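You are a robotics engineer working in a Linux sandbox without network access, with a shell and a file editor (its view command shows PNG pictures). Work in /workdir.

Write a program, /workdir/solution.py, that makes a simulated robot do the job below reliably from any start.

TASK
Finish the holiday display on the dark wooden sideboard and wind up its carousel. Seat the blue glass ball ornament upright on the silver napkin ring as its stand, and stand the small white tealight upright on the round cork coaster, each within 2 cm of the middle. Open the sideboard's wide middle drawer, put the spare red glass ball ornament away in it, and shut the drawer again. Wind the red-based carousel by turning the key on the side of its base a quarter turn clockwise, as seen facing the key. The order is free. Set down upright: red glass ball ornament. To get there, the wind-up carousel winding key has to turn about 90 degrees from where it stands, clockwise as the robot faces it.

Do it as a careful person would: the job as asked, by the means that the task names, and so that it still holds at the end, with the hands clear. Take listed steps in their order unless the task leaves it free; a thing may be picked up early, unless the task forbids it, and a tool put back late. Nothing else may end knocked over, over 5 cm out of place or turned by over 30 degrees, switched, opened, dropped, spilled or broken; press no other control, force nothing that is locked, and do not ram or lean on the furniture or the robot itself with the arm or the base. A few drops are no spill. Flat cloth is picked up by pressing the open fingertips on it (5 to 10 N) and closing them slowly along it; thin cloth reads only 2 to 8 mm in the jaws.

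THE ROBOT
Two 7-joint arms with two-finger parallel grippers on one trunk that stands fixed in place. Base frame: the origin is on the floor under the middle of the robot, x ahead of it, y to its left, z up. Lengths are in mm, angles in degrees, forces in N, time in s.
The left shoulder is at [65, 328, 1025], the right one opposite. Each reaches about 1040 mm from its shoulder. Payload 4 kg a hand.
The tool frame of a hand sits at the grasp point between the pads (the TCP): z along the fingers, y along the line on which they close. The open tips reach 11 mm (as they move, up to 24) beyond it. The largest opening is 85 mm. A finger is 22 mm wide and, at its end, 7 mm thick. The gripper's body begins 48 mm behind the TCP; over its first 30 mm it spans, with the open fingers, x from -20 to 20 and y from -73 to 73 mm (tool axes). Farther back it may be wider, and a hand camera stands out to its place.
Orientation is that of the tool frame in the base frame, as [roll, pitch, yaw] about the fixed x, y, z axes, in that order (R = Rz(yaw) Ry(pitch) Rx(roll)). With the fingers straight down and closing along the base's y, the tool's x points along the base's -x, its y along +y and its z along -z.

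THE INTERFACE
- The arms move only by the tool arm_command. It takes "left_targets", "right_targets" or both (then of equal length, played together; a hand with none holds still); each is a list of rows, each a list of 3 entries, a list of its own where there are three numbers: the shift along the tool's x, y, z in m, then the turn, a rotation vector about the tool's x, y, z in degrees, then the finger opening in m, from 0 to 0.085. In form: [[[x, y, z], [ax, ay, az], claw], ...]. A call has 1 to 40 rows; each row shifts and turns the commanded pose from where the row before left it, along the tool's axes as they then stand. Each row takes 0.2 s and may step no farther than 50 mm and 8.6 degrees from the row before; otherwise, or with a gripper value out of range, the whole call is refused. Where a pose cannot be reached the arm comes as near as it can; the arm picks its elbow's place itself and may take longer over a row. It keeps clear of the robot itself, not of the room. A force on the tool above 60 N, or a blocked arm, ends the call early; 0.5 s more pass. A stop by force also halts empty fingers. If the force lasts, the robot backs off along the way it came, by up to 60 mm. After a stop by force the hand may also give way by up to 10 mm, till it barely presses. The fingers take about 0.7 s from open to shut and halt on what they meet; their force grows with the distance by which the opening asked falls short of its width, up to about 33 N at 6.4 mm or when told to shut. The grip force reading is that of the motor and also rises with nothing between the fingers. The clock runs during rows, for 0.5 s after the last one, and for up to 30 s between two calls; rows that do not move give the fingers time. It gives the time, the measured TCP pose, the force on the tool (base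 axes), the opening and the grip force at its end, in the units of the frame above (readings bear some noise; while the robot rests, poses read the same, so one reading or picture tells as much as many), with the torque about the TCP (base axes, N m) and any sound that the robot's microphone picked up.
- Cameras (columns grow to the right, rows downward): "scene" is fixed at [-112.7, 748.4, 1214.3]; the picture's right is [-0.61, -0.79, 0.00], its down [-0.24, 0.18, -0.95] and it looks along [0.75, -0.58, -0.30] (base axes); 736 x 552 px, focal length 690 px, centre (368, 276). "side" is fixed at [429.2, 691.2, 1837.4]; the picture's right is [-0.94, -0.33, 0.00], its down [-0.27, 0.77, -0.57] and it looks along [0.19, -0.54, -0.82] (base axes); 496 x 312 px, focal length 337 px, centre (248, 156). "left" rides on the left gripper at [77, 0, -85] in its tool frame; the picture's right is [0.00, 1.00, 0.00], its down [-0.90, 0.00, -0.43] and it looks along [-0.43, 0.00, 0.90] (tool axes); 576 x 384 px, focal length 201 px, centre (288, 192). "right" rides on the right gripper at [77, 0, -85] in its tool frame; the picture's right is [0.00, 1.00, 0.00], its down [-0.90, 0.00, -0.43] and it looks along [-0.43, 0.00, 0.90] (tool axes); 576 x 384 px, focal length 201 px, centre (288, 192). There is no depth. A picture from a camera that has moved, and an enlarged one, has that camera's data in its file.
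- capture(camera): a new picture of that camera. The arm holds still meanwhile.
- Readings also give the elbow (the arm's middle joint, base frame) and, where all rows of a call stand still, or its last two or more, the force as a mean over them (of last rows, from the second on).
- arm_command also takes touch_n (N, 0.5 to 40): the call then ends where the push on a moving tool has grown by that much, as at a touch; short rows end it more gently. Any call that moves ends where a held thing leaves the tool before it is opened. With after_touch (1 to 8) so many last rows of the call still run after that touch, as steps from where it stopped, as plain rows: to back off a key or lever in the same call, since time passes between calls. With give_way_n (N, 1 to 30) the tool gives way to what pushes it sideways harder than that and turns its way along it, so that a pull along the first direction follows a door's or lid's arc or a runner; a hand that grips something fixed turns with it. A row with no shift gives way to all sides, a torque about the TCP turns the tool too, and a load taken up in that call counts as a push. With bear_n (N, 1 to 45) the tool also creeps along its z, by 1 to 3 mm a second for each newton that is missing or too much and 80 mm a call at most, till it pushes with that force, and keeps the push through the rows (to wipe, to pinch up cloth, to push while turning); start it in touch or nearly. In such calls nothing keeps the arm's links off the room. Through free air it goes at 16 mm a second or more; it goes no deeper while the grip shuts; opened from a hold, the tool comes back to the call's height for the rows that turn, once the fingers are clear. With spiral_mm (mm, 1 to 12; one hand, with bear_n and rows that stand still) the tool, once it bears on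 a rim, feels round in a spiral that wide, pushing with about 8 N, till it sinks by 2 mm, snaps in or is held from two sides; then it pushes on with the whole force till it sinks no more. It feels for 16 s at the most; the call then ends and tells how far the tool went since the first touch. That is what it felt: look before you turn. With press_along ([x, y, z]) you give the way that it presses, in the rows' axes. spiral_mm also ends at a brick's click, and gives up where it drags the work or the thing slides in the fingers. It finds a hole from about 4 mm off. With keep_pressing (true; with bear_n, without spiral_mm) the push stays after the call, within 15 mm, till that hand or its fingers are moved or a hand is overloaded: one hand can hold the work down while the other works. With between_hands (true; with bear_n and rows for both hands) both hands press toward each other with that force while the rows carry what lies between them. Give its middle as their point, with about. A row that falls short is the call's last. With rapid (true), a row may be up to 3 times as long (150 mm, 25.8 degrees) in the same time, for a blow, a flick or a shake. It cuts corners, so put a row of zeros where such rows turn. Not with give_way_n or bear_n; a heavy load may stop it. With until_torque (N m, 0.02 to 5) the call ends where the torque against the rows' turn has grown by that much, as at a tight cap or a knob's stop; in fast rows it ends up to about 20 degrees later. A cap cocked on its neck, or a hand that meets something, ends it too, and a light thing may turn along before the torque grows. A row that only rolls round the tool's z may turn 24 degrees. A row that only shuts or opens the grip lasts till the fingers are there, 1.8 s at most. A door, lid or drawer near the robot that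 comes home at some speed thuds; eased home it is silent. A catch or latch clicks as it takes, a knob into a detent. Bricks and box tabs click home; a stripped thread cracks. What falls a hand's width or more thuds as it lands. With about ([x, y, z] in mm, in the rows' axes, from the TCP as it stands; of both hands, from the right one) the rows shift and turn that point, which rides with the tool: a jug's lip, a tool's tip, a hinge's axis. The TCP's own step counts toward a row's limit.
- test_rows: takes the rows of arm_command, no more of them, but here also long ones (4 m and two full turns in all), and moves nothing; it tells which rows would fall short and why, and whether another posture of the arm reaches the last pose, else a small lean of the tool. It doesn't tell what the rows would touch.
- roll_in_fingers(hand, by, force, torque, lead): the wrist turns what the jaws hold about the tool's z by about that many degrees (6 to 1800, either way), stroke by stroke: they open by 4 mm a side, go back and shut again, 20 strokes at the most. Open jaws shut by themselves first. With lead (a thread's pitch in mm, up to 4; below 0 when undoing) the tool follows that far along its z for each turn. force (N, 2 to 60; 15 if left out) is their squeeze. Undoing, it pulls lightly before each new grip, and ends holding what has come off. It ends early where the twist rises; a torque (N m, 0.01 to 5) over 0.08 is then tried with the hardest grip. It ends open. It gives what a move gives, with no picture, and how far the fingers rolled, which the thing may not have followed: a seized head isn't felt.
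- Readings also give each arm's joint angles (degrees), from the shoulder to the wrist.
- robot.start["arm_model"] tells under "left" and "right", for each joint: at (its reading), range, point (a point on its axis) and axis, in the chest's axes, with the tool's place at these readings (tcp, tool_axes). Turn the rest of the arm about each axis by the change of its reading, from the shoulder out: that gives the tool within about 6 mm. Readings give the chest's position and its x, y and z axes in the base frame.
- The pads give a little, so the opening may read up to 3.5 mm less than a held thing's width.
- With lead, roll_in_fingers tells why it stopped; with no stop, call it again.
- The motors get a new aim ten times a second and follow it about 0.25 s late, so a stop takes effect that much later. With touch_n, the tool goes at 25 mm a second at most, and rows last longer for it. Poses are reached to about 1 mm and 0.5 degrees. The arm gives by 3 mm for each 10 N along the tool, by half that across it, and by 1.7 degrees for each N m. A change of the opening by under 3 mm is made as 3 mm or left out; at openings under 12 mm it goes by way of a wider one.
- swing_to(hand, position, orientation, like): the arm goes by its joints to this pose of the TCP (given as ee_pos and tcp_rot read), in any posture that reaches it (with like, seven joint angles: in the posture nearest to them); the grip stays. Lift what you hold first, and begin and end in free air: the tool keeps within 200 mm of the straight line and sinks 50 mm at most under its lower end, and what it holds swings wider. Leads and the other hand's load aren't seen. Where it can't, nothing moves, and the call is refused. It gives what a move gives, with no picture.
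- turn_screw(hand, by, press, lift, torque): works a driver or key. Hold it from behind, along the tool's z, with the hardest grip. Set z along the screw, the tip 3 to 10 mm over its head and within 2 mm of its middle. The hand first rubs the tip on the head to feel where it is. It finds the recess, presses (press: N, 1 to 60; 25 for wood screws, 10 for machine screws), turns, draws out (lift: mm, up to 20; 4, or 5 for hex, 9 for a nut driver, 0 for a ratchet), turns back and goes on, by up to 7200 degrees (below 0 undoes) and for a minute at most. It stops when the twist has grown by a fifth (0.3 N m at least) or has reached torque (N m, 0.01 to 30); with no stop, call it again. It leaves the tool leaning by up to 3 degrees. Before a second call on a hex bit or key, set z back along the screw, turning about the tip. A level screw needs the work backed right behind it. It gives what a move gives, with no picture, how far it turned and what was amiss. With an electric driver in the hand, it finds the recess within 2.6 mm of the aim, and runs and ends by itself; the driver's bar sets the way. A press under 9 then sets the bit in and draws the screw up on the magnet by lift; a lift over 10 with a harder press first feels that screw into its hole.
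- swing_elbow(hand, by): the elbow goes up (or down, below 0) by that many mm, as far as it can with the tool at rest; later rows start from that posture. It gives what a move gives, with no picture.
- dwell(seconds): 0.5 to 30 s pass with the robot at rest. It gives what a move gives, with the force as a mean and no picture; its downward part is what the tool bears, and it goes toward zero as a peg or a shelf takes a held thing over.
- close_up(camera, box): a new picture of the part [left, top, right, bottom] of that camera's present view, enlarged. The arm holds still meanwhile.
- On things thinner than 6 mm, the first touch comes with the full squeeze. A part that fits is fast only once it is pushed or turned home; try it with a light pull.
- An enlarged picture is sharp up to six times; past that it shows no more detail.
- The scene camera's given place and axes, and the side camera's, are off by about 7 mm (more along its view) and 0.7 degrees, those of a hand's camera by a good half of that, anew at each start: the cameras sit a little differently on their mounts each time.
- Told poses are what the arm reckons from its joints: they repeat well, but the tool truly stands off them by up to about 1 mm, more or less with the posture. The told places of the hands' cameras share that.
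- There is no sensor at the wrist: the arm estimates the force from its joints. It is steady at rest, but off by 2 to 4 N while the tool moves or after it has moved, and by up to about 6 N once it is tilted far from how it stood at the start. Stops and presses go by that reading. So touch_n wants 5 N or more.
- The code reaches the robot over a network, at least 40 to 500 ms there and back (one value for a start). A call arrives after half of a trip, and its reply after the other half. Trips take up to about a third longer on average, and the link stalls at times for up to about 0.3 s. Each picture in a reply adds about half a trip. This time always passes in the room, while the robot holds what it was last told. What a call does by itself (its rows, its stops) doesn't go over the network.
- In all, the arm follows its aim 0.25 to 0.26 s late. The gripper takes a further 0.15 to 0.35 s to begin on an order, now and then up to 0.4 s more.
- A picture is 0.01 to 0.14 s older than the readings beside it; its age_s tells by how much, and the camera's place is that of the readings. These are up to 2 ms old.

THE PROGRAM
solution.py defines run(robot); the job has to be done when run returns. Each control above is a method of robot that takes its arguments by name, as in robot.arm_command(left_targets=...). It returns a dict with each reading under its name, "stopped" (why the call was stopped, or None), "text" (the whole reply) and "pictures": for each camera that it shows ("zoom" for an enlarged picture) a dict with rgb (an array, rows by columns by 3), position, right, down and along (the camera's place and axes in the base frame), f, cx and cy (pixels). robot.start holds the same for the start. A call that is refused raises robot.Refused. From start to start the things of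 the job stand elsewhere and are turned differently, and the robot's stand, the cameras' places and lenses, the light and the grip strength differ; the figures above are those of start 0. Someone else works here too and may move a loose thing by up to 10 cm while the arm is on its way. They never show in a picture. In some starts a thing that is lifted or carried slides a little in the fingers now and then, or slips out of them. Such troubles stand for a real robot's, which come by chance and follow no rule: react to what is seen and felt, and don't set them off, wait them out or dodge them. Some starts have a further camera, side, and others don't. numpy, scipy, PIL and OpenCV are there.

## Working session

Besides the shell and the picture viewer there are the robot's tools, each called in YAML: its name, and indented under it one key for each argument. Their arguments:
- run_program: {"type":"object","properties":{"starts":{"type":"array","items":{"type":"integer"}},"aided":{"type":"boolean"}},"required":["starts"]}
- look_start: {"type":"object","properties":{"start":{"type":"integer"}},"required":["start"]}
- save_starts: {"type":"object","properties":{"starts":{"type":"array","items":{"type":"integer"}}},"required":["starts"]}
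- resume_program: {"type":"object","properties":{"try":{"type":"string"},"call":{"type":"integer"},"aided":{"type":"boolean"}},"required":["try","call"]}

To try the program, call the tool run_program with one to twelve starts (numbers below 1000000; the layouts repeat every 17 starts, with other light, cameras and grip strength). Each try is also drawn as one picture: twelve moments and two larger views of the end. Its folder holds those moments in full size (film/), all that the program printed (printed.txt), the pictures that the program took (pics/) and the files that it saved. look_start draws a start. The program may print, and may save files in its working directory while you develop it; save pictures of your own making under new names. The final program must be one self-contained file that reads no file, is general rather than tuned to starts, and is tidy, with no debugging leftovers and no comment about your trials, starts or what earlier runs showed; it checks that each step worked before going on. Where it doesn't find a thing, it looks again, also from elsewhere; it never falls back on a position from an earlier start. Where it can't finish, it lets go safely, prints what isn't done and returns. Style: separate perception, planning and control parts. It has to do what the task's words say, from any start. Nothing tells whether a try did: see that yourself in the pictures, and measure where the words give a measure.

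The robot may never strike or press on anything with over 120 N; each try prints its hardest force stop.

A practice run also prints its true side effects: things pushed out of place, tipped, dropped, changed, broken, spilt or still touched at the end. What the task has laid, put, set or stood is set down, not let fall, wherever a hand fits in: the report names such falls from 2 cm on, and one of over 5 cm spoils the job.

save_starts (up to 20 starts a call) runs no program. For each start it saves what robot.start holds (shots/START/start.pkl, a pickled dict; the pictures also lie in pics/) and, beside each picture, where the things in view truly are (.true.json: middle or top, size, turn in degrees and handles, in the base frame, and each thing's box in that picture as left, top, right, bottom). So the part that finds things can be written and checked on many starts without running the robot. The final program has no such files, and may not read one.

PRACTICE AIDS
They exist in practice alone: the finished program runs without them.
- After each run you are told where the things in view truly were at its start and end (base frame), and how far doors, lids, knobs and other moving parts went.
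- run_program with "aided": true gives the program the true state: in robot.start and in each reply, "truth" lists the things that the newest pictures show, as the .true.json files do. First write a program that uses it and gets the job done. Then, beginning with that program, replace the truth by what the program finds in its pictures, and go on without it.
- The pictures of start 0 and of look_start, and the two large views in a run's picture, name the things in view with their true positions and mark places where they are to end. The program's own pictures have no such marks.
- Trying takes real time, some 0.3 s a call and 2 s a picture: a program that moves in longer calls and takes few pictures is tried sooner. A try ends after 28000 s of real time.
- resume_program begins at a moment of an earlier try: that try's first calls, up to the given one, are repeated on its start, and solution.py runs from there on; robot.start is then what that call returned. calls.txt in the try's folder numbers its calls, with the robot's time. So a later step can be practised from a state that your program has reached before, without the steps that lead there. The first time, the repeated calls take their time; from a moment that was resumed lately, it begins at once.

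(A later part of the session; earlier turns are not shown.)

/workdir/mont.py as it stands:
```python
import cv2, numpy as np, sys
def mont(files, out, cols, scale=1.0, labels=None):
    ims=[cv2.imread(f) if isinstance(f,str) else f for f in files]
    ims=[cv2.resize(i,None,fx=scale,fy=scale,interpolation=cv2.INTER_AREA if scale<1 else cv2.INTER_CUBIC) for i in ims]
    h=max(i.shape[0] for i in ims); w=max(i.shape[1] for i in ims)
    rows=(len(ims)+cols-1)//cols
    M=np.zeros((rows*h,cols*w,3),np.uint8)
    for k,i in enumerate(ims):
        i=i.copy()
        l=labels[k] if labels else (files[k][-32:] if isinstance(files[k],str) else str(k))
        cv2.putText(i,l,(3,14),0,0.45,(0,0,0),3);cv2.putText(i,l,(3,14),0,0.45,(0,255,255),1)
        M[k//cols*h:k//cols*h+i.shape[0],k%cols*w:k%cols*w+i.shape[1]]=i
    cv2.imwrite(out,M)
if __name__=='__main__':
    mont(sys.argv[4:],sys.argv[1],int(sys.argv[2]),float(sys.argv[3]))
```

View /workdir/tmp/a.png

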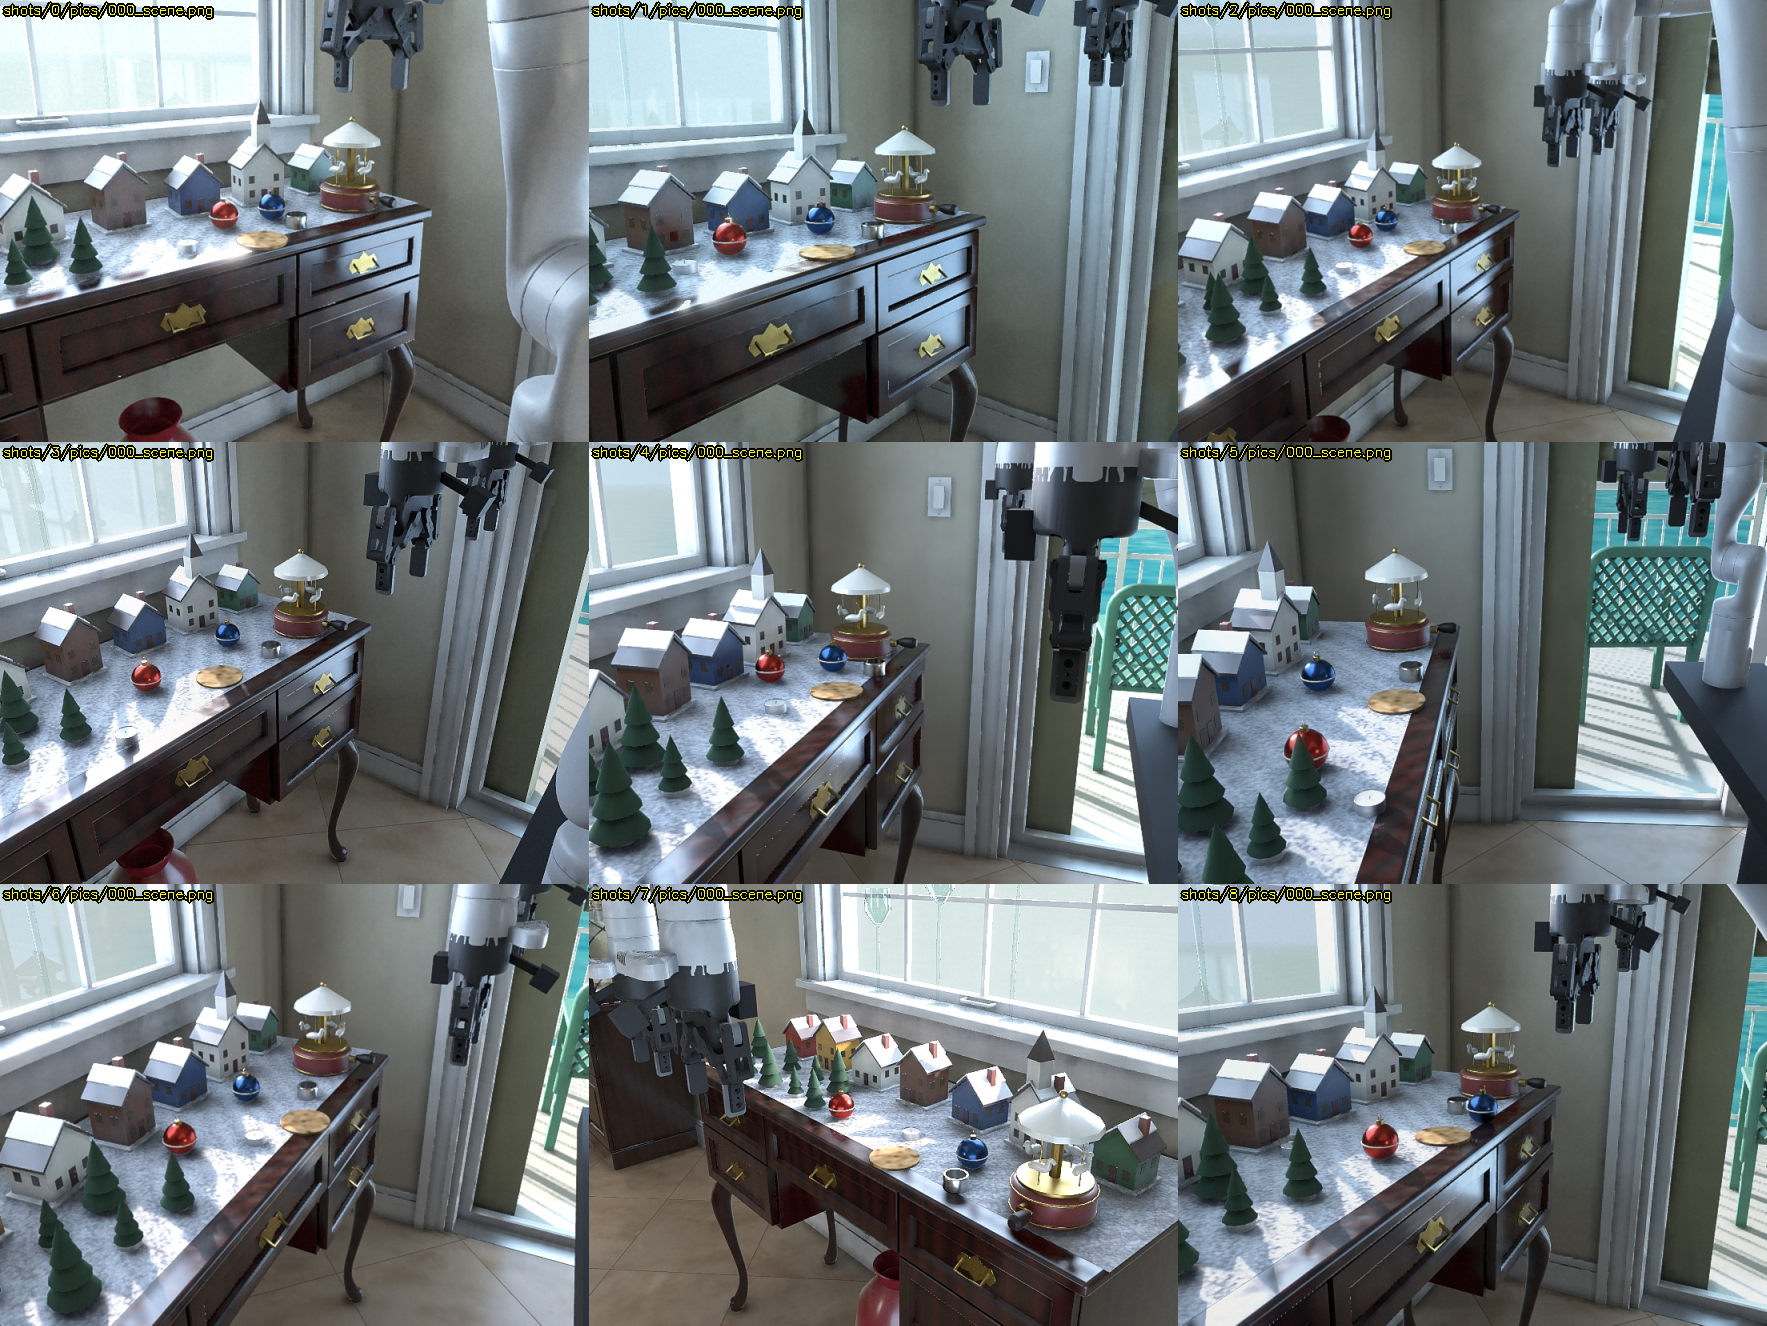

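View /workdir/tmp/b.png

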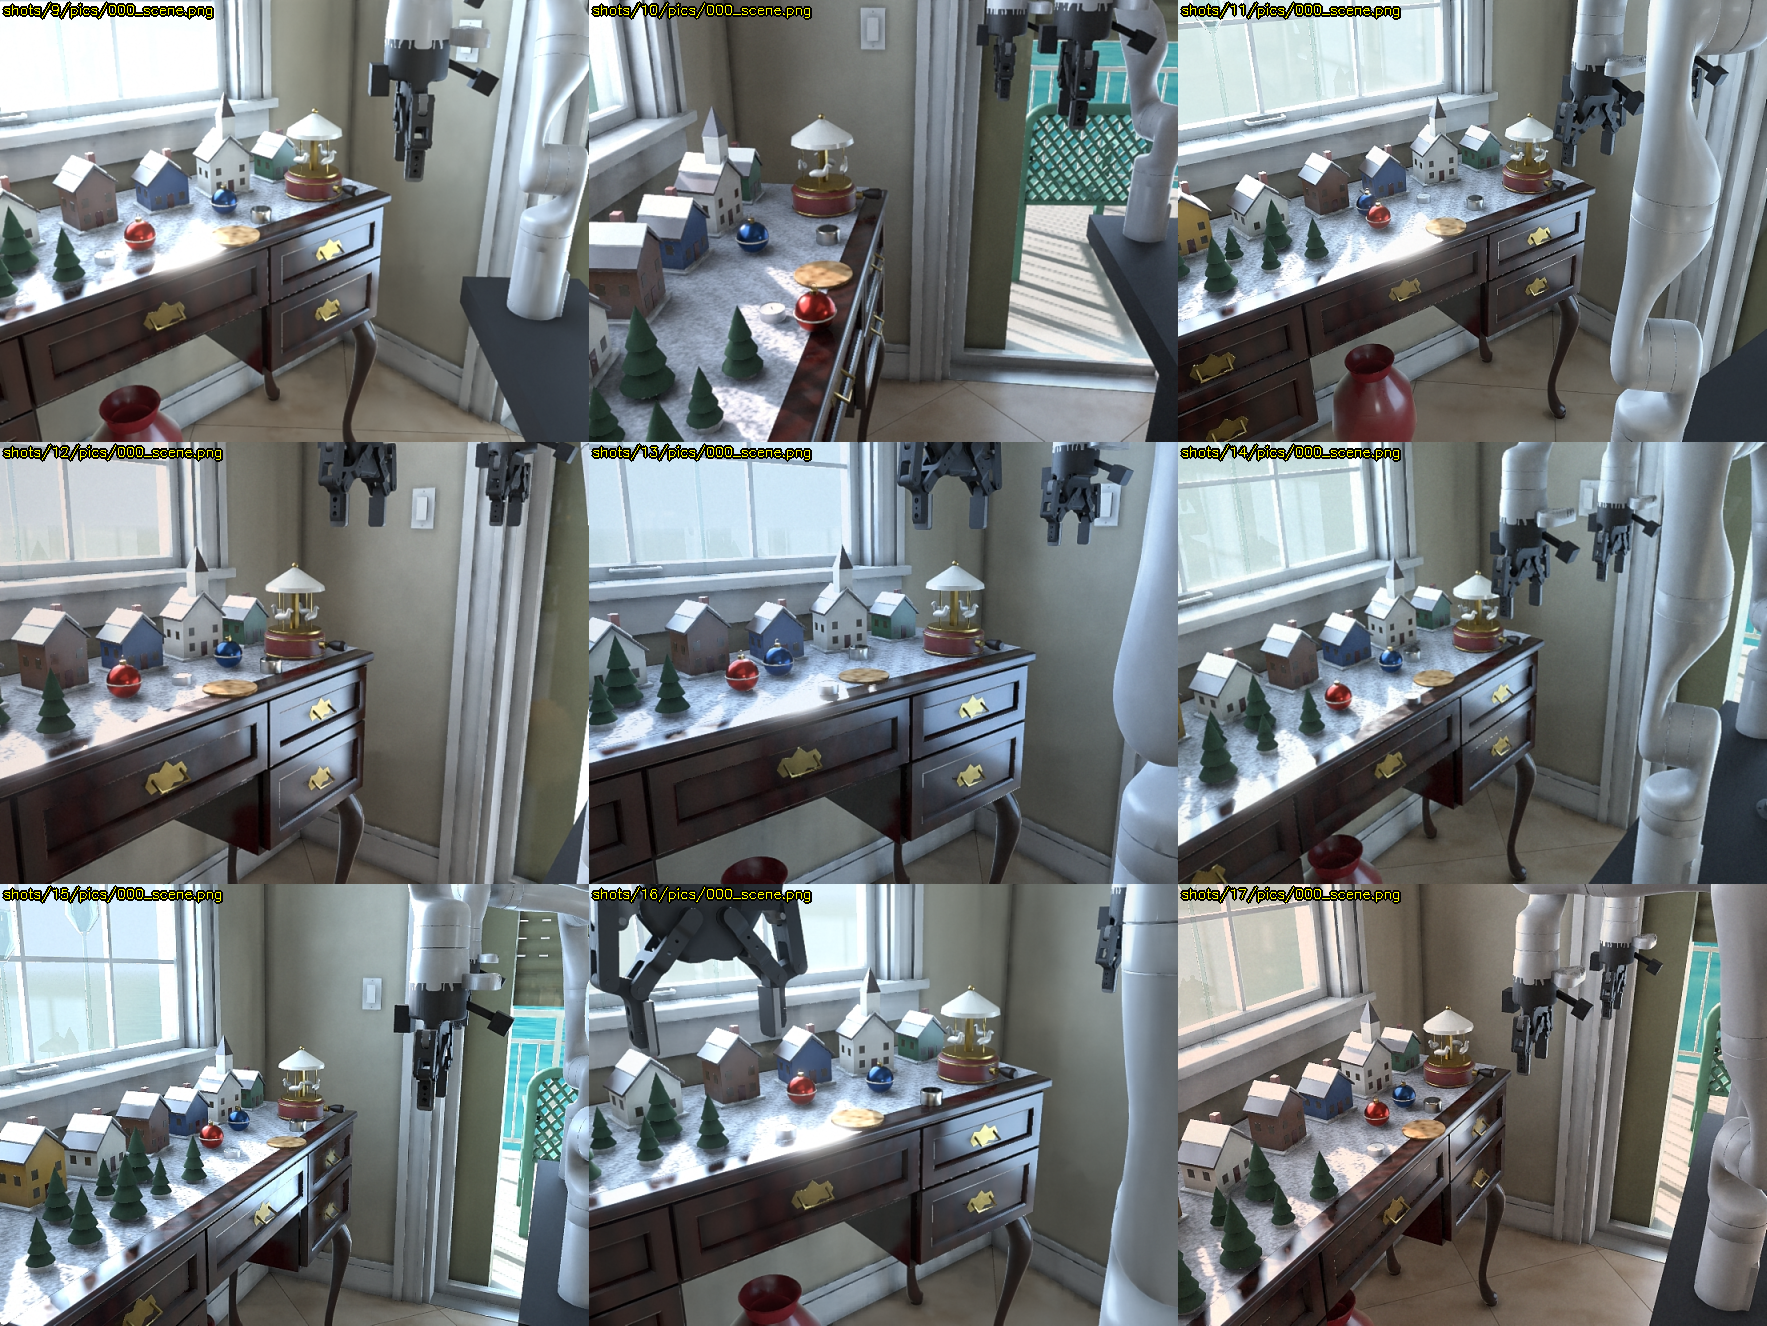

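```bash
cd /workdir; python3 mont.py tmp/a.png 3 1 shots/{1,4,7,9,15,16}/pics/000_left.png shots/{2,9,17}/pics/000_right.png
```

```text
(no output)
```

View /workdir/tmp/a.png

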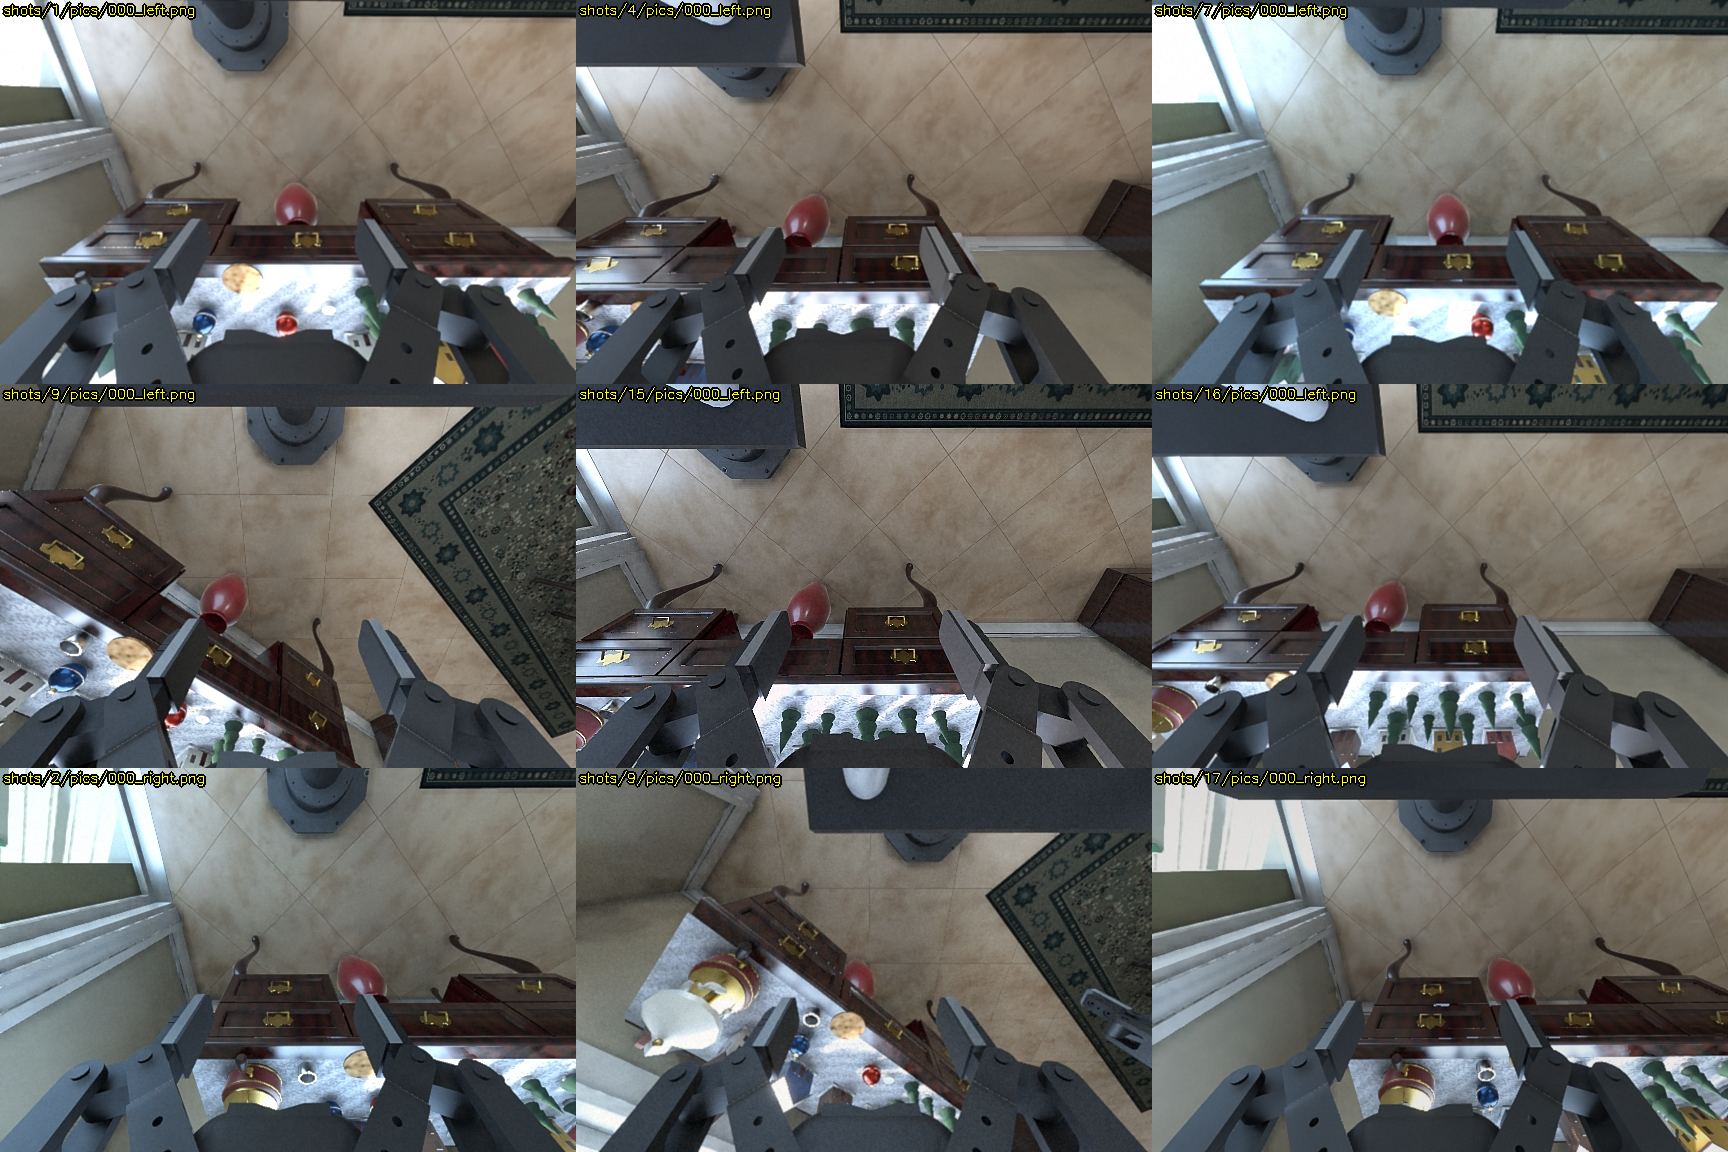

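```bash
cd /workdir; mkdir -p dev; cat > dev/xlib.py <<'E'
import numpy as np, cv2, pickle, time
from scipy.spatial.transform import Rotation as Rot
def unit(v):
    v=np.asarray(v,float); return v/np.linalg.norm(v)
def frame(z,x):
    z=unit(z); x=np.asarray(x,float); x=unit(x-z*(x@z)); return np.column_stack([x,np.cross(z,x),z])
class Arm:
    def __init__(s,robot,side):
        s.r=robot; s.side=side; s.last=robot.start; s.gap=min(85,robot.start[side+'_finger_gap'])
    def pose(s):
        return np.array(s.last[s.side+'_ee_pos']), Rot.from_euler('xyz',s.last[s.side+'_tcp_rot'],degrees=True).as_matrix()
    def rows(s,way,step=40,turn=8):
        p,R=s.pose(); out=[]
        for q,Q in way:
            q=np.asarray(q,float)
            if Q is None: Q=R
            rv=Rot.from_matrix(R.T@Q).as_rotvec(degrees=True)
            n=int(max(1,np.ceil(np.linalg.norm(q-p)/step),np.ceil(np.linalg.norm(rv)/turn)))
            d=(q-p)/n; dR=Rot.from_rotvec(rv/n,degrees=True).as_matrix()
            for i in range(n):
                out.append([(R.T@d/1000).tolist(),(rv/n).tolist(),s.gap/1000]); R=R@dR
            p=q
        return out
    def send(s,rows,**k):
        for i in range(0,len(rows),40):
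            s.last=s.r.arm_command(**{s.side+'_targets':rows[i:i+40]},**k)
            if s.last['stopped']: break
        s.show()
        return s.last
    def show(s,tag=''):
        l=s.last; h=s.side
        print(tag,h,'t',l['time'],l[h+'_ee_pos'],l[h+'_tcp_rot'],'F',l[h+'_wrist_force'],'T',l[h+'_torque'],'gap',l[h+'_finger_gap'],l[h+'_finger_force'],'q',l[h+'_joint angles'],'stop',l['stopped'], list(l['pictures']))
    def go(s,p,R=None,step=40,turn=8,**k): return s.send(s.rows([(p,R)],step,turn),**k)
    def grip(s,g):
        s.gap=g; return s.send([[[0,0,0],[0,0,0],g/1000]])
def truth(rep):
    t=rep['truth']
    if isinstance(t,dict): t=t['things']
    return {x['name']:x for x in t}
E
cat > dev/x1.py <<'E'
def run(robot):
    T=truth(robot.start)
    print(T.keys(), [m for m in dir(robot) if not m.startswith('_')])
    L=Arm(robot,'left'); R=Arm(robot,'right')
    robot.close_up(camera='scene',box=[390,190,510,280])
    robot.close_up(camera='scene',box=[170,350,290,440])
    # key
    Rk=frame([1,0,-0.5],[0,0,-1])
    R.go([560,-120,980],Rk); print(R.last['text'])
    R.go([640,-120,892],frame([1,0,0],[0,0,-1]))
    r=robot.close_up(camera='right',box=[198,132,378,252]); print(r['text'], {k:(v.shape if k=='rgb' else v) for k,v in r['pictures']['zoom'].items()})
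    R.go([640,-120,892],frame([1,0,0],[0,1,0]))
    robot.close_up(camera='right',box=[198,132,378,252])
    L.go([560,375,900],Rk)
    L.go([610,375,754],frame([1,0,0],[0,0,-1]))
    robot.close_up(camera='left',box=[198,132,378,252])
    L.go([610,375,754],frame([1,0,0],[0,-1,0]))
    robot.close_up(camera='left',box=[198,132,378,252])
    robot.capture(camera='scene')
    L.go([500,375,900],Rk)
    L.go([600,260,1150],frame([0,0,-1],[-1,0,0]))
    L.go([800,200,1100],frame([0,0,-1],[-1,0,0]))
    robot.capture(camera='left')
    robot.close_up(camera='left',box=[168,60,408,220])
    robot.capture(camera='scene')
E
cat dev/xlib.py dev/x1.py > solution.py
```

```text
(no output)
```

run_program:
  starts: [0]
  aided: true

```text
start 0: the program ran to its end; ended at 22 s after 19 calls; force stops 0; side effects: none; picture: runs/002_start0/film.png
truly, at the start (base frame, mm): lowboy middle drawer middle [852.0, 375.0, 749.0], slid to 0.0 (shut 0.0, open 320.0); blue glass ornament middle [841.0, 90.0, 892.0], turned 180.0 degrees; sterling napkin ring middle [765.0, 81.0, 874.0], turned 177.0 degrees; tealight middle [771.0, 328.0, 868.0], turned 111.0 degrees; coaster middle [731.0, 190.0, 863.0], turned 180.0 degrees; red glass ornament middle [845.0, 207.0, 892.0], turned 175.0 degrees; wind-up carousel winding key middle [718.0, -133.0, 892.0], turned to 0.1 degrees (shut 0.0, open 360.0)
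truly, at the end (base frame, mm): lowboy middle drawer middle [852.0, 375.0, 749.0], slid to 0.0 (shut 0.0, open 320.0); blue glass ornament middle [841.0, 90.0, 892.0], turned 180.0 degrees; sterling napkin ring middle [765.0, 81.0, 874.0], turned 177.0 degrees; tealight middle [771.0, 328.0, 868.0], turned 111.0 degrees; coaster middle [731.0, 190.0, 863.0], turned 180.0 degrees; red glass ornament middle [845.0, 207.0, 892.0], turned 175.0 degrees; wind-up carousel winding key middle [718.0, -133.0, 892.0], turned to 0.1 degrees (shut 0.0, open 360.0); wind-up carousel middle [820.0, -120.0, 887.0], turned -90.0 degrees; wind-up carousel platform middle [820.0, -120.0, 997.0], turned to -0.0 degrees (shut 0.0, open 360.0); lowboy upper right drawer middle [854.0, -61.0, 750.0], slid to 0.0 (shut 0.0, open 320.0); village fir tree middle [766.0, 514.0, 905.0], turned 180.0 degrees; village boathouse middle [990.0, -143.0, 914.0], turned -91.0 degrees; lowboy lower right drawer middle [853.0, -61.0, 588.0], slid to 0.0 (shut 0.0, open 320.0); village chapel middle [986.0, 32.0, 984.0], turned -100.0 degrees; village fir tree middle [777.0, 614.0, 895.0], turned 180.0 degrees; village fir tree middle [871.0, 560.0, 915.0], turned 180.0 degrees
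truly, parts that move: lowboy middle drawer slides from 0 (shut) to 320 (open) mm: 0 at the start, 0 to 0 on the way, 0 at the end; wind-up carousel winding key turns from 0 (shut) to 360 (open) degrees: 0.1 at the start, 0.1 to 0.1 on the way, 0.1 at the end; wind-up carousel platform turns from 0 (shut) to 360 (open) degrees: -0 at the start, -0 to -0 on the way, -0 at the end; lowboy upper right drawer slides from 0 (shut) to 320 (open) mm: 0 at the start, 0 to 0 on the way, 0 at the end; lowboy lower right drawer slides from 0 (shut) to 320 (open) mm: 0 at the start, 0 to 0 on the way, 0 at the end
.7, 25.1, -2.9, 130.6, 123.7, 48.4, 23.4] stop None []
time: 3.9
left_ee_pos: [380.4, 259.2, 1179.2]
left_tcp_rot: [-179.9, 0.1, -180.0]
left_wrist_force: [1.5, -0.2, 0.0]
left_torque: [0.07, 0.25, -0.21]
left_finger_gap: 85.2
left_finger_force: 0.1
left_joint angles: [114.7, -13.7, 84.5, 81.6, 13.9, 99.4, 151.9]
left_elbow: [109.0, 410.0, 1435.1]
right_ee_pos: [560.4, -119.9, 980.4]
right_tcp_rot: [-179.7, 63.3, -179.6]
right_wrist_force: [0.4, 4.6, -0.7]
right_torque: [-0.24, 0.02, -1.07]
right_finger_gap: 85.2
right_finger_force: 0.1
right_joint angles: [40.7, 25.1, -2.9, 130.6, 123.7, 48.4, 23.4]
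right_elbow: [198.8, -218.2, 1406.1]
right joints allow a turn about the tool's z of: [210.0, -210.0]
chest position: [-0.1, 0.2, 1024.8]
chest axes: [[1.0, 0.0, 0.0], [0.0, 1.0, 0.0], [0.0, 0.0, 1.0]]
 right t 5.4 [640.5, -119.5, 891.5] [83.1, 89.7, 82.9] F [0.3, 5.4, 0.5] T [0.03, 0.2, -1.1] gap 85.2 0.1 q [45.1, 65.1, 9.3, 122.1, 139.2, 89.7, -11.2] stop None []
3.20 times; it has an f, cx and cy of its own {'position': array([ 556.3, -119.3,  814.4]), 'right': array([0.0041, 1.    , 0.0025]), 'down': array([-4.317e-01, -5.000e-04,  9.020e-01]), 'along': array([ 0.902 , -0.0048,  0.4317]), 'f': 643.6, 'cx': 288.0, 'cy': 192.0, 'age_s': 0.032, 'rgb': (384, 576, 3)}
 right t 8.6 [640.5, -120.5, 892.4] [89.9, 0.0, 90.0] F [0.5, 5.9, -0.6] T [0.0, 0.05, -1.13] gap 85.2 0.0 q [27.5, 66.2, -13.0, 121.9, 147.1, 102.8, -84.0] stop None []
 left t 14.1 [529.4, 355.1, 948.5] [179.8, 52.4, 179.8] F [0.3, 1.7, 1.4] T [0.06, 0.17, -0.17] gap 85.2 0.1 q [119.4, -29.8, 112.8, 144.9, 148.5, 38.5, 46.1] stop None []
 left t 15.3 [529.2, 355.5, 947.6] [179.7, 52.4, 179.8] F [-0.8, 1.8, -0.6] T [-0.01, -0.16, -0.27] gap 85.2 0.1 q [123.6, -25.6, 120.9, 144.9, 156.9, 35.5, 36.9] stop None []
 left t 16.8 [535.1, 356.7, 941.2] [-174.4, 53.0, -174.5] F [1.7, 1.0, 0.1] T [0.18, 0.3, -0.25] gap 85.2 0.1 q [133.4, -23.0, 138.1, 144.8, 175.8, 34.8, 16.4] stop None []
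 left t 17.9 [535.1, 356.9, 941.2] [-174.4, 53.0, -174.5] F [1.8, 1.0, 0.2] T [0.18, 0.3, -0.24] gap 85.2 0.1 q [133.4, -22.9, 138.0, 144.8, 175.7, 34.8, 16.4] stop None []
 left t 20.3 [565.2, 312.3, 1040.2] [-176.7, 28.2, -178.2] F [0.3, 1.1, 0.1] T [-0.11, 0.07, -0.23] gap 85.2 0.1 q [171.1, -9.6, 173.2, 104.4, 176.0, -38.0, 4.0] stop None []
 left t 21.1 [581.7, 306.0, 1043.5] [-176.1, 26.4, -178.4] F [0.8, 0.7, -1.0] T [-0.19, -0.09, -0.09] gap 85.2 0.0 q [171.5, -12.4, 172.7, 99.3, 176.5, -42.0, 3.0] stop None []
```

```bash
cd /workdir; ls runs/002_start0 runs/002_start0/*/; cat runs/002_start0/calls.txt | cut -c1-300; head -3 runs/002_start0/printed.txt; python3 mont.py tmp/a.png 3 0.9 runs/002_start0/pics/*zoom*.png
```

```text
runs/002_start0:
calls.txt
film
film.png
pics
printed.txt
solution.py

runs/002_start0/film/:
00_0s.png
01_0s.png
02_5s.png
03_5s.png
04_14s.png
05_14s.png
06_17s.png
07_17s.png
08_22s.png
09_22s.png
10_22s.png
11_22s.png

runs/002_start0/pics/:
000_left.json
000_left.png
000_right.json
000_right.png
000_scene.json
000_scene.png
000_side.json
000_side.png
001_zoom.json
001_zoom.png
002_zoom.json
002_zoom.png
006_zoom.json
006_zoom.png
008_zoom.json
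008_zoom.png
012_zoom.json
012_zoom.png
014_zoom.json
014_zoom.png
015_scene.json
015_scene.png
019_left.json
019_left.png
020_zoom.json
020_zoom.png
021_scene.json
021_scene.png
1 0.1 s close_up
2 0.3 s close_up
3 3.9 s arm_command
4 5.4 s arm_command
5 5.5 s close_up
6 8.6 s arm_command
7 8.7 s close_up
8 14.1 s arm_command
9 15.3 s arm_command
10 15.4 s close_up
11 16.8 s arm_command
12 16.9 s close_up
13 17.0 s capture
14 17.9 s arm_command
15 20.3 s arm_command
16 21.1 s arm_command
17 21.2 s capture
18 21.4 s close_up
19 21.6 s capture
dict_keys(['lowboy middle drawer', 'blue glass ornament', 'sterling napkin ring', 'tealight', 'coaster', 'red glass ornament', 'wind-up carousel winding key']) ['Refused', 'start']
 right t 3.9 [560.4, -119.9, 980.4] [-179.7, 63.3, -179.6] F [0.4, 4.6, -0.7] T [-0.24, 0.02, -1.07] gap 85.2 0.1 q [40.7, 25.1, -2.9, 130.6, 123.7, 48.4, 23.4] stop None []
time: 3.9
```

View /workdir/tmp/a.png

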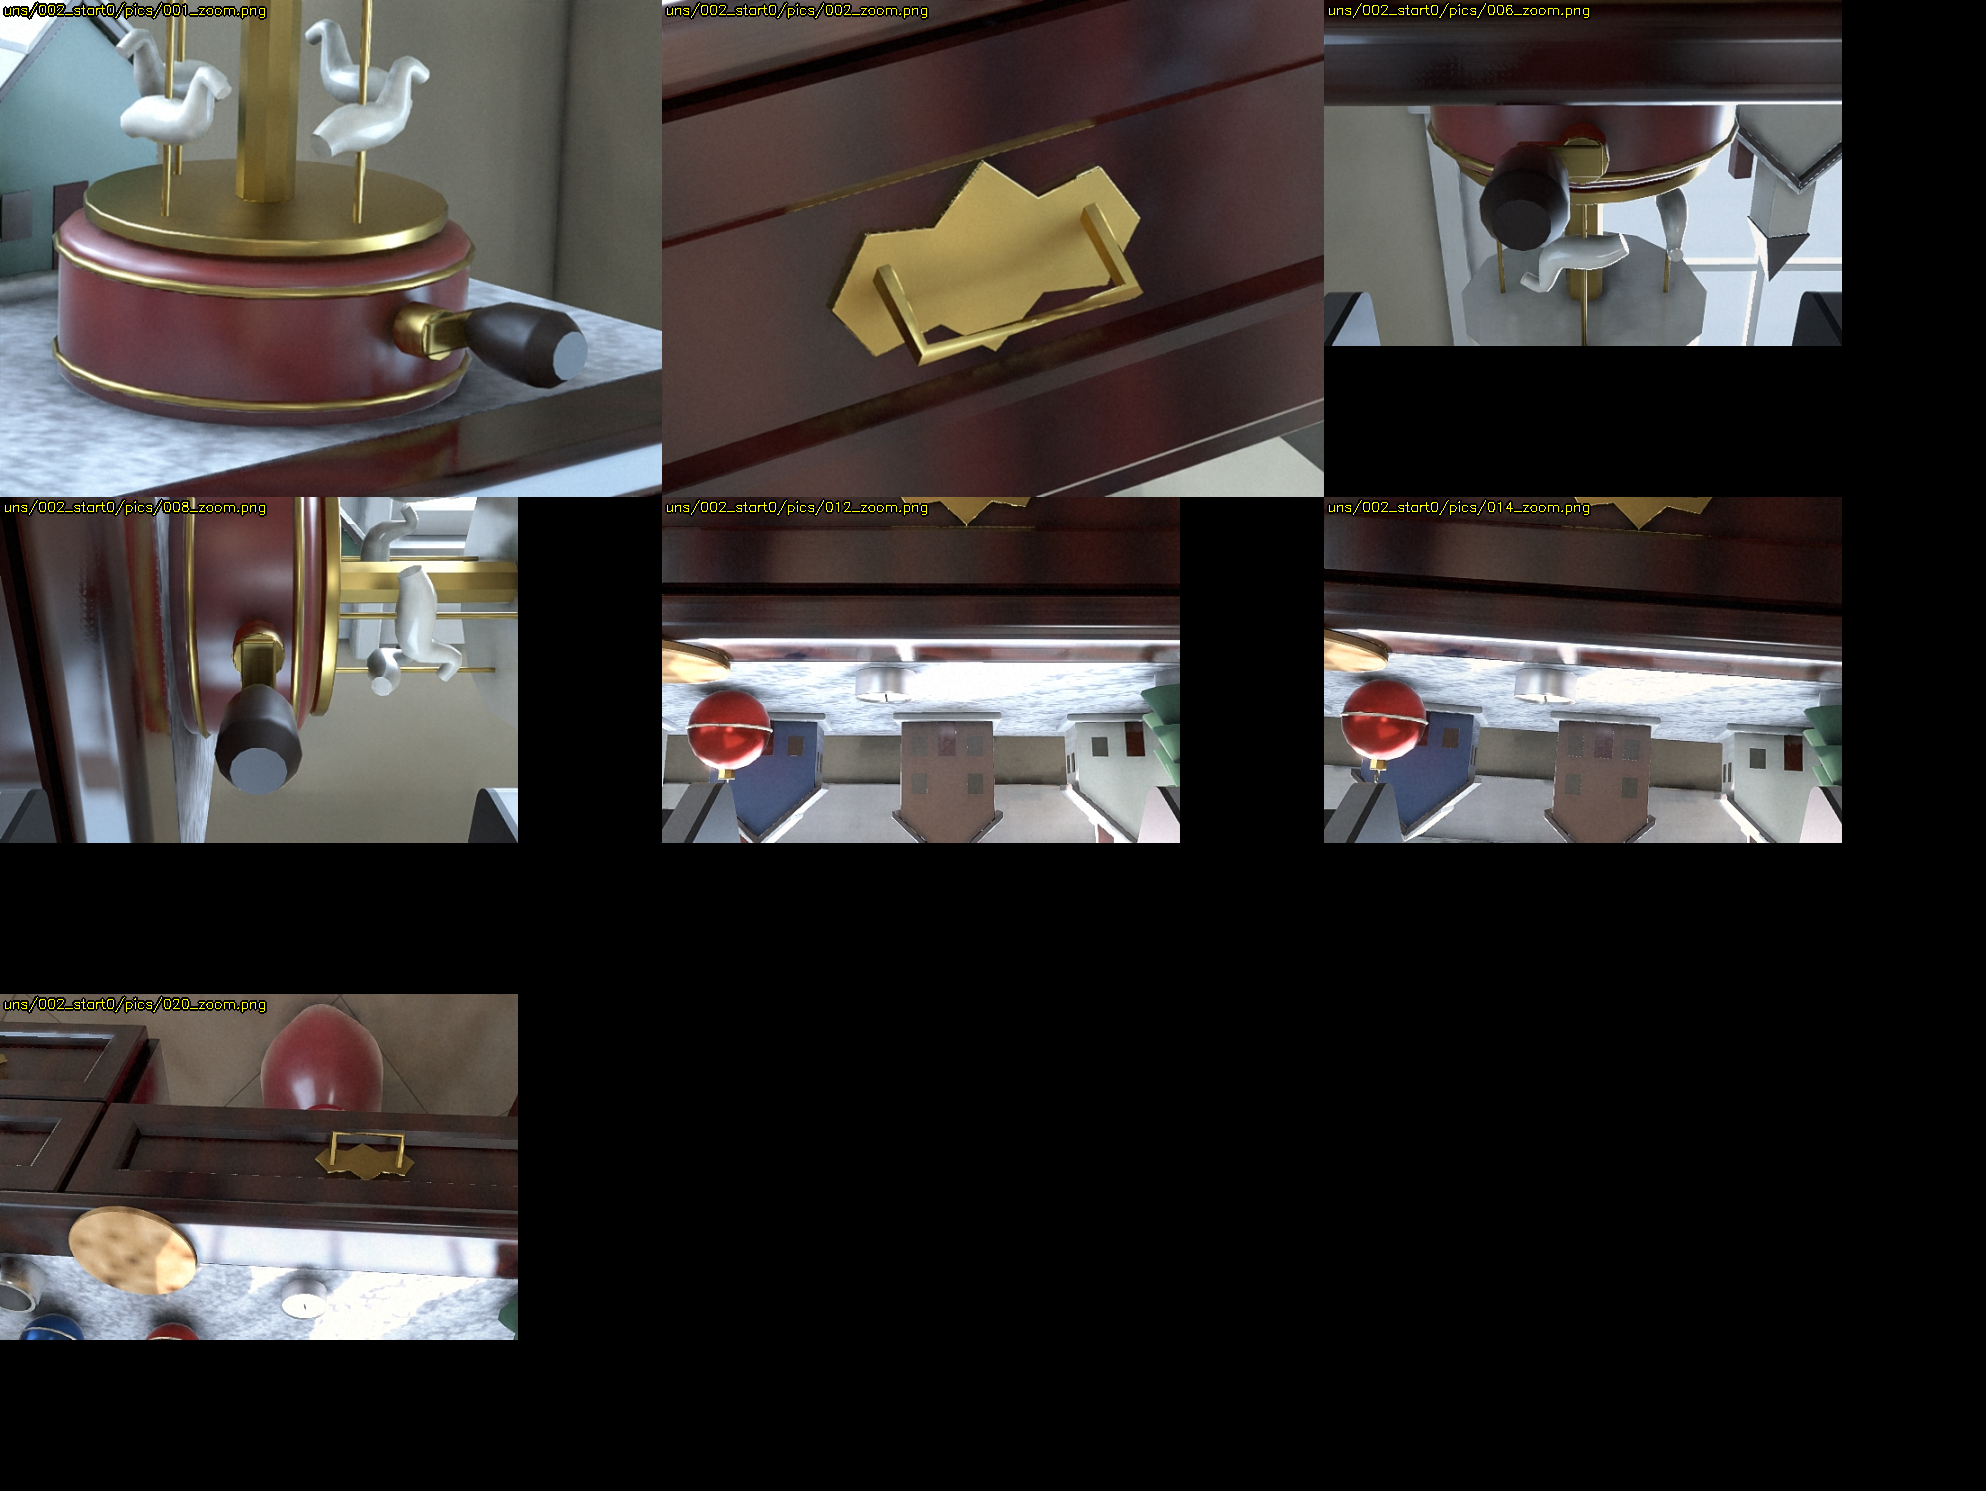

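```bash
cd /workdir; cat >> dev/xlib.py <<'E'
class Kin:
    def __init__(s,start,side):
        m=start['arm_model'][side]; c=np.array(start['chest position']); A=np.array(start['chest axes']).T
        s.at=np.array(m['at']); s.lim=np.array(m['range'])
        s.pt=np.array(m['point'])@A.T+c; s.ax=np.array([unit(a) for a in m['axis']])@A.T
        s.tcp=A@np.array(m['tcp'])+c; s.R=A@np.array(m['tool_axes']).T
        s.tcp,s.R,s.pt,s.ax=s.fk(np.zeros(7)); s.at=np.zeros(7)
        s.sign=np.sign(s.ax.sum(1))
        s.S=np.array([s.pt[0][0],s.pt[0][1],s.pt[1][2]]); s.a=s.pt[3][2]-s.pt[1][2]; s.b=s.pt[5][2]-s.pt[3][2]; s.c=s.tcp[2]-s.pt[5][2]
    def fk(s,q):
        R=np.eye(3); t=np.zeros(3); P=[];A=[]
        for p,a,d in zip(s.pt,s.ax,np.radians(np.asarray(q)-s.at)):
            P.append(R@p+t); A.append(R@a)
            Q=cv2.Rodrigues(a*d)[0]; t=R@(p-Q@p)+t; R=R@Q
        return R@s.tcp+t,R@s.R,np.array(P),np.array(A)
    def ik(s,p,R,swivel=0.0):
        W=np.asarray(p)-s.c*R[:,2]; d=np.linalg.norm(W-s.S); n=(W-s.S)/d
        if not abs(s.a-s.b)<d<s.a+s.b: return []
        up=unit(np.array([0,0,1.])-n*n[2]); up=Rot.from_rotvec(n*swivel,degrees=True).apply(up)
        h=(s.a**2-s.b**2+d*d)/(2*d); E=s.S+n*h+up*np.sqrt(s.a**2-h*h)
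        z=unit(E-s.S); f=unit(W-E); y=unit(np.cross(z,f)); U=np.column_stack([np.cross(y,z),y,z]); F=np.column_stack([np.cross(y,f),y,f])
        q4=np.degrees(np.arccos(z@f))
        a=Rot.from_matrix(U).as_euler('ZYZ',degrees=True); b=Rot.from_matrix(F.T@R@s.R.T).as_euler('ZYZ',degrees=True)
        fl=lambda e:[e,np.array([e[0]+180,-e[1],e[2]+180])]
        out=[(np.r_[x,q4,w]*s.sign+180)%360-180 for x in fl(a) for w in fl(b)]
        return sorted(out,key=lambda q:np.sum(q[[0,2,4,6]]**2))
def hand(yaw,pitch,roll=0):
    "pitch from vertical, camera on top"
    return Rot.from_euler('ZYZ',[yaw,180-pitch,180+roll],degrees=True).as_matrix()
def swing(a,p,R,swivel=0,pick=0):
    k=Kin(a.r.start,a.side); q=k.ik(p,R,swivel)[pick]
    a.last=a.r.swing_to(hand=a.side,position=[float(x) for x in p],orientation=Rot.from_matrix(R).as_euler('xyz',degrees=True).tolist(),like=q.tolist())
    print('want',q.round(0)); a.show('swing')
E
python3 - <<'E'
import sys; sys.path.insert(0,'dev')
from xlib import *
np.set_printoptions(precision=2,suppress=True,linewidth=150)
s=pickle.load(open('shots/0/start.pkl','rb'))
for side in('left','right'):
    k=Kin(s,side); print(k.pt,k.ax,k.tcp,k.R,k.a,k.b,k.c,sep='\n')
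print(k.fk([45.1, 65.1, 9.3, 122.1, 139.2, 89.7, -11.2])[:2])
print(hand(0,45))
for q in k.ik([700,-120,1000],hand(0,45)): print(q,k.fk(q)[0])
for i in range(20):
    s=pickle.load(open(f'shots/{i}/start.pkl','rb')); print(i,s['left_joint angles'],s['right_joint angles'])
E
```

```text
[[  60.03  330.18  896.4 ]
 [  59.99  335.55 1024.8 ]
 [  60.06  341.89 1235.2 ]
 [  60.16  335.52 1445.51]
 [  60.08  329.13 1653.86]
 [  60.18  328.97 1759.81]
 [  60.18  328.83 1927.21]]
[[ 0.  0. -1.]
 [ 0.  1.  0.]
 [ 0. -0.  1.]
 [ 0.  1.  0.]
 [ 0. -0.  1.]
 [ 0.  1.  0.]
 [ 0. -0.  1.]]
[  60.17  328.89 2069.31]
[[-1. -0.  0.]
 [ 0. -1. -0.]
 [ 0. -0.  1.]]
420.7132030588052
314.29336773104933
309.5005978547083
[[  59.77 -329.82  896.4 ]
 [  59.82 -335.21 1024.8 ]
 [  59.81 -341.58 1235.17]
 [  59.76 -335.2  1445.57]
 [  59.75 -328.86 1653.98]
 [  59.84 -328.62 1759.92]
 [  59.87 -328.5  1927.32]]
[[ 0.  0.  1.]
 [ 0.  1.  0.]
 [-0.  0. -1.]
 [ 0.  1.  0.]
 [-0.  0. -1.]
 [ 0.  1.  0.]
 [-0.  0. -1.]]
[  59.91 -328.51 2069.42]
[[-1. -0.  0.]
 [ 0. -1. -0.]
 [ 0. -0.  1.]]
420.7749658879243
314.34378191739233
309.5000095974158
(array([ 640.5 , -119.08,  891.71]), array([[ 0.  ,  0.  ,  1.  ],
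       [ 0.01,  1.  , -0.  ],
       [-1.  ,  0.01,  0.  ]]))
[[ 0.71  0.    0.71]
 [ 0.   -1.    0.  ]
 [ 0.71  0.   -0.71]]
[ 26.47  29.56   0.    93.6   52.08  23.55 -69.06] [ 699.39 -119.29  999.74]
[  26.47   29.56    0.     93.6  -127.92  -23.55  110.94] [ 699.87 -119.37 1000.32]
[-153.53  -29.56 -180.     93.6    52.08   23.55  -69.06] [688.85 -98.27 999.78]
[-153.53  -29.56 -180.     93.6  -127.92  -23.55  110.94] [ 689.34  -98.35 1000.35]
0 [114.7, -13.7, 84.5, 81.6, 13.9, 99.4, 151.9] [34.6, 9.5, -2.7, 70.1, 0.5, 100.5, 142.8]
1 [-16.3, 10.2, -42.1, 82.5, 6.8, 90.0, 154.6] [33.4, 6.0, -1.2, 80.0, 0.1, 94.0, 145.4]
2 [5.0, 10.3, -19.6, 76.9, 3.5, 93.3, 155.7] [2.0, 19.5, -37.6, 75.1, 11.7, 89.3, 141.9]
3 [44.6, -4.2, 35.2, 83.4, 2.6, 100.0, 171.0] [40.7, 15.3, -1.0, 62.6, 0.2, 102.0, 138.1]
4 [-41.7, 4.7, 5.2, 90.8, -0.4, 84.5, -133.1] [-0.9, 17.7, -38.5, 74.1, 11.0, 91.7, 144.1]
5 [10.1, 0.7, 0.2, 79.2, -0.1, 100.1, 170.1] [40.1, 12.8, -0.2, 75.8, 0.0, 91.3, 139.7]
6 [120.3, -20.1, 83.5, 91.8, 20.0, 90.5, 142.8] [35.8, 10.0, -1.9, 70.5, 0.3, 99.4, 142.2]
7 [0.5, 7.6, -20.2, 86.6, 2.7, 86.3, 159.3] [35.7, 9.7, -2.2, 75.6, 0.4, 94.7, 142.2]
8 [133.9, -46.4, 72.3, 84.8, 46.0, 106.3, 127.5] [29.4, 24.6, -9.2, 54.4, 3.9, 101.3, 142.9]
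9 [48.5, 23.2, -0.6, 64.0, 0.2, 92.7, 131.0] [77.9, -17.7, 52.7, 83.5, 14.6, 107.0, 157.8]
10 [6.7, 2.9, -7.1, 83.2, 0.4, 93.8, 166.3] [28.8, 24.0, -9.7, 59.8, 3.9, 96.5, 142.7]
11 [46.1, 0.5, 16.7, 80.2, -0.2, 99.3, 150.6] [36.4, 10.6, -1.7, 68.9, 0.3, 100.5, 142.0]
12 [6.4, 9.9, -17.3, 74.9, 2.9, 95.8, 156.8] [14.2, 3.4, -18.9, 81.7, 1.2, 95.2, 147.2]
13 [9.8, -1.1, 1.2, 87.5, 0.0, 93.5, 171.5] [14.7, 20.3, -23.9, 68.9, 8.1, 92.4, 143.1]
14 [76.1, -5.9, 61.5, 88.9, 5.2, 93.9, 165.7] [37.6, 9.9, -0.5, 78.6, 0.1, 91.5, 142.1]
15 [-39.9, 4.5, 9.0, 87.6, -0.7, 87.9, -131.0] [35.2, 8.6, -1.6, 75.6, 0.2, 95.8, 143.2]
16 [-27.9, 4.9, 24.6, 78.4, -2.1, 97.2, -127.8] [-6.4, 15.3, -40.2, 78.4, 9.8, 89.8, 147.1]
17 [-47.8, 14.6, -61.0, 82.8, 12.7, 90.0, 167.6] [40.8, 15.6, -2.3, 72.7, 0.6, 91.6, 136.9]
18 [-16.4, 4.0, -32.0, 82.3, 2.1, 94.3, 164.6] [10.5, 19.6, -27.6, 73.1, 8.9, 89.4, 143.1]
19 [46.9, -1.8, 18.8, 78.9, 0.6, 102.8, 151.8] [13.8, 19.6, -23.8, 69.9, 7.8, 92.1, 143.8]
```

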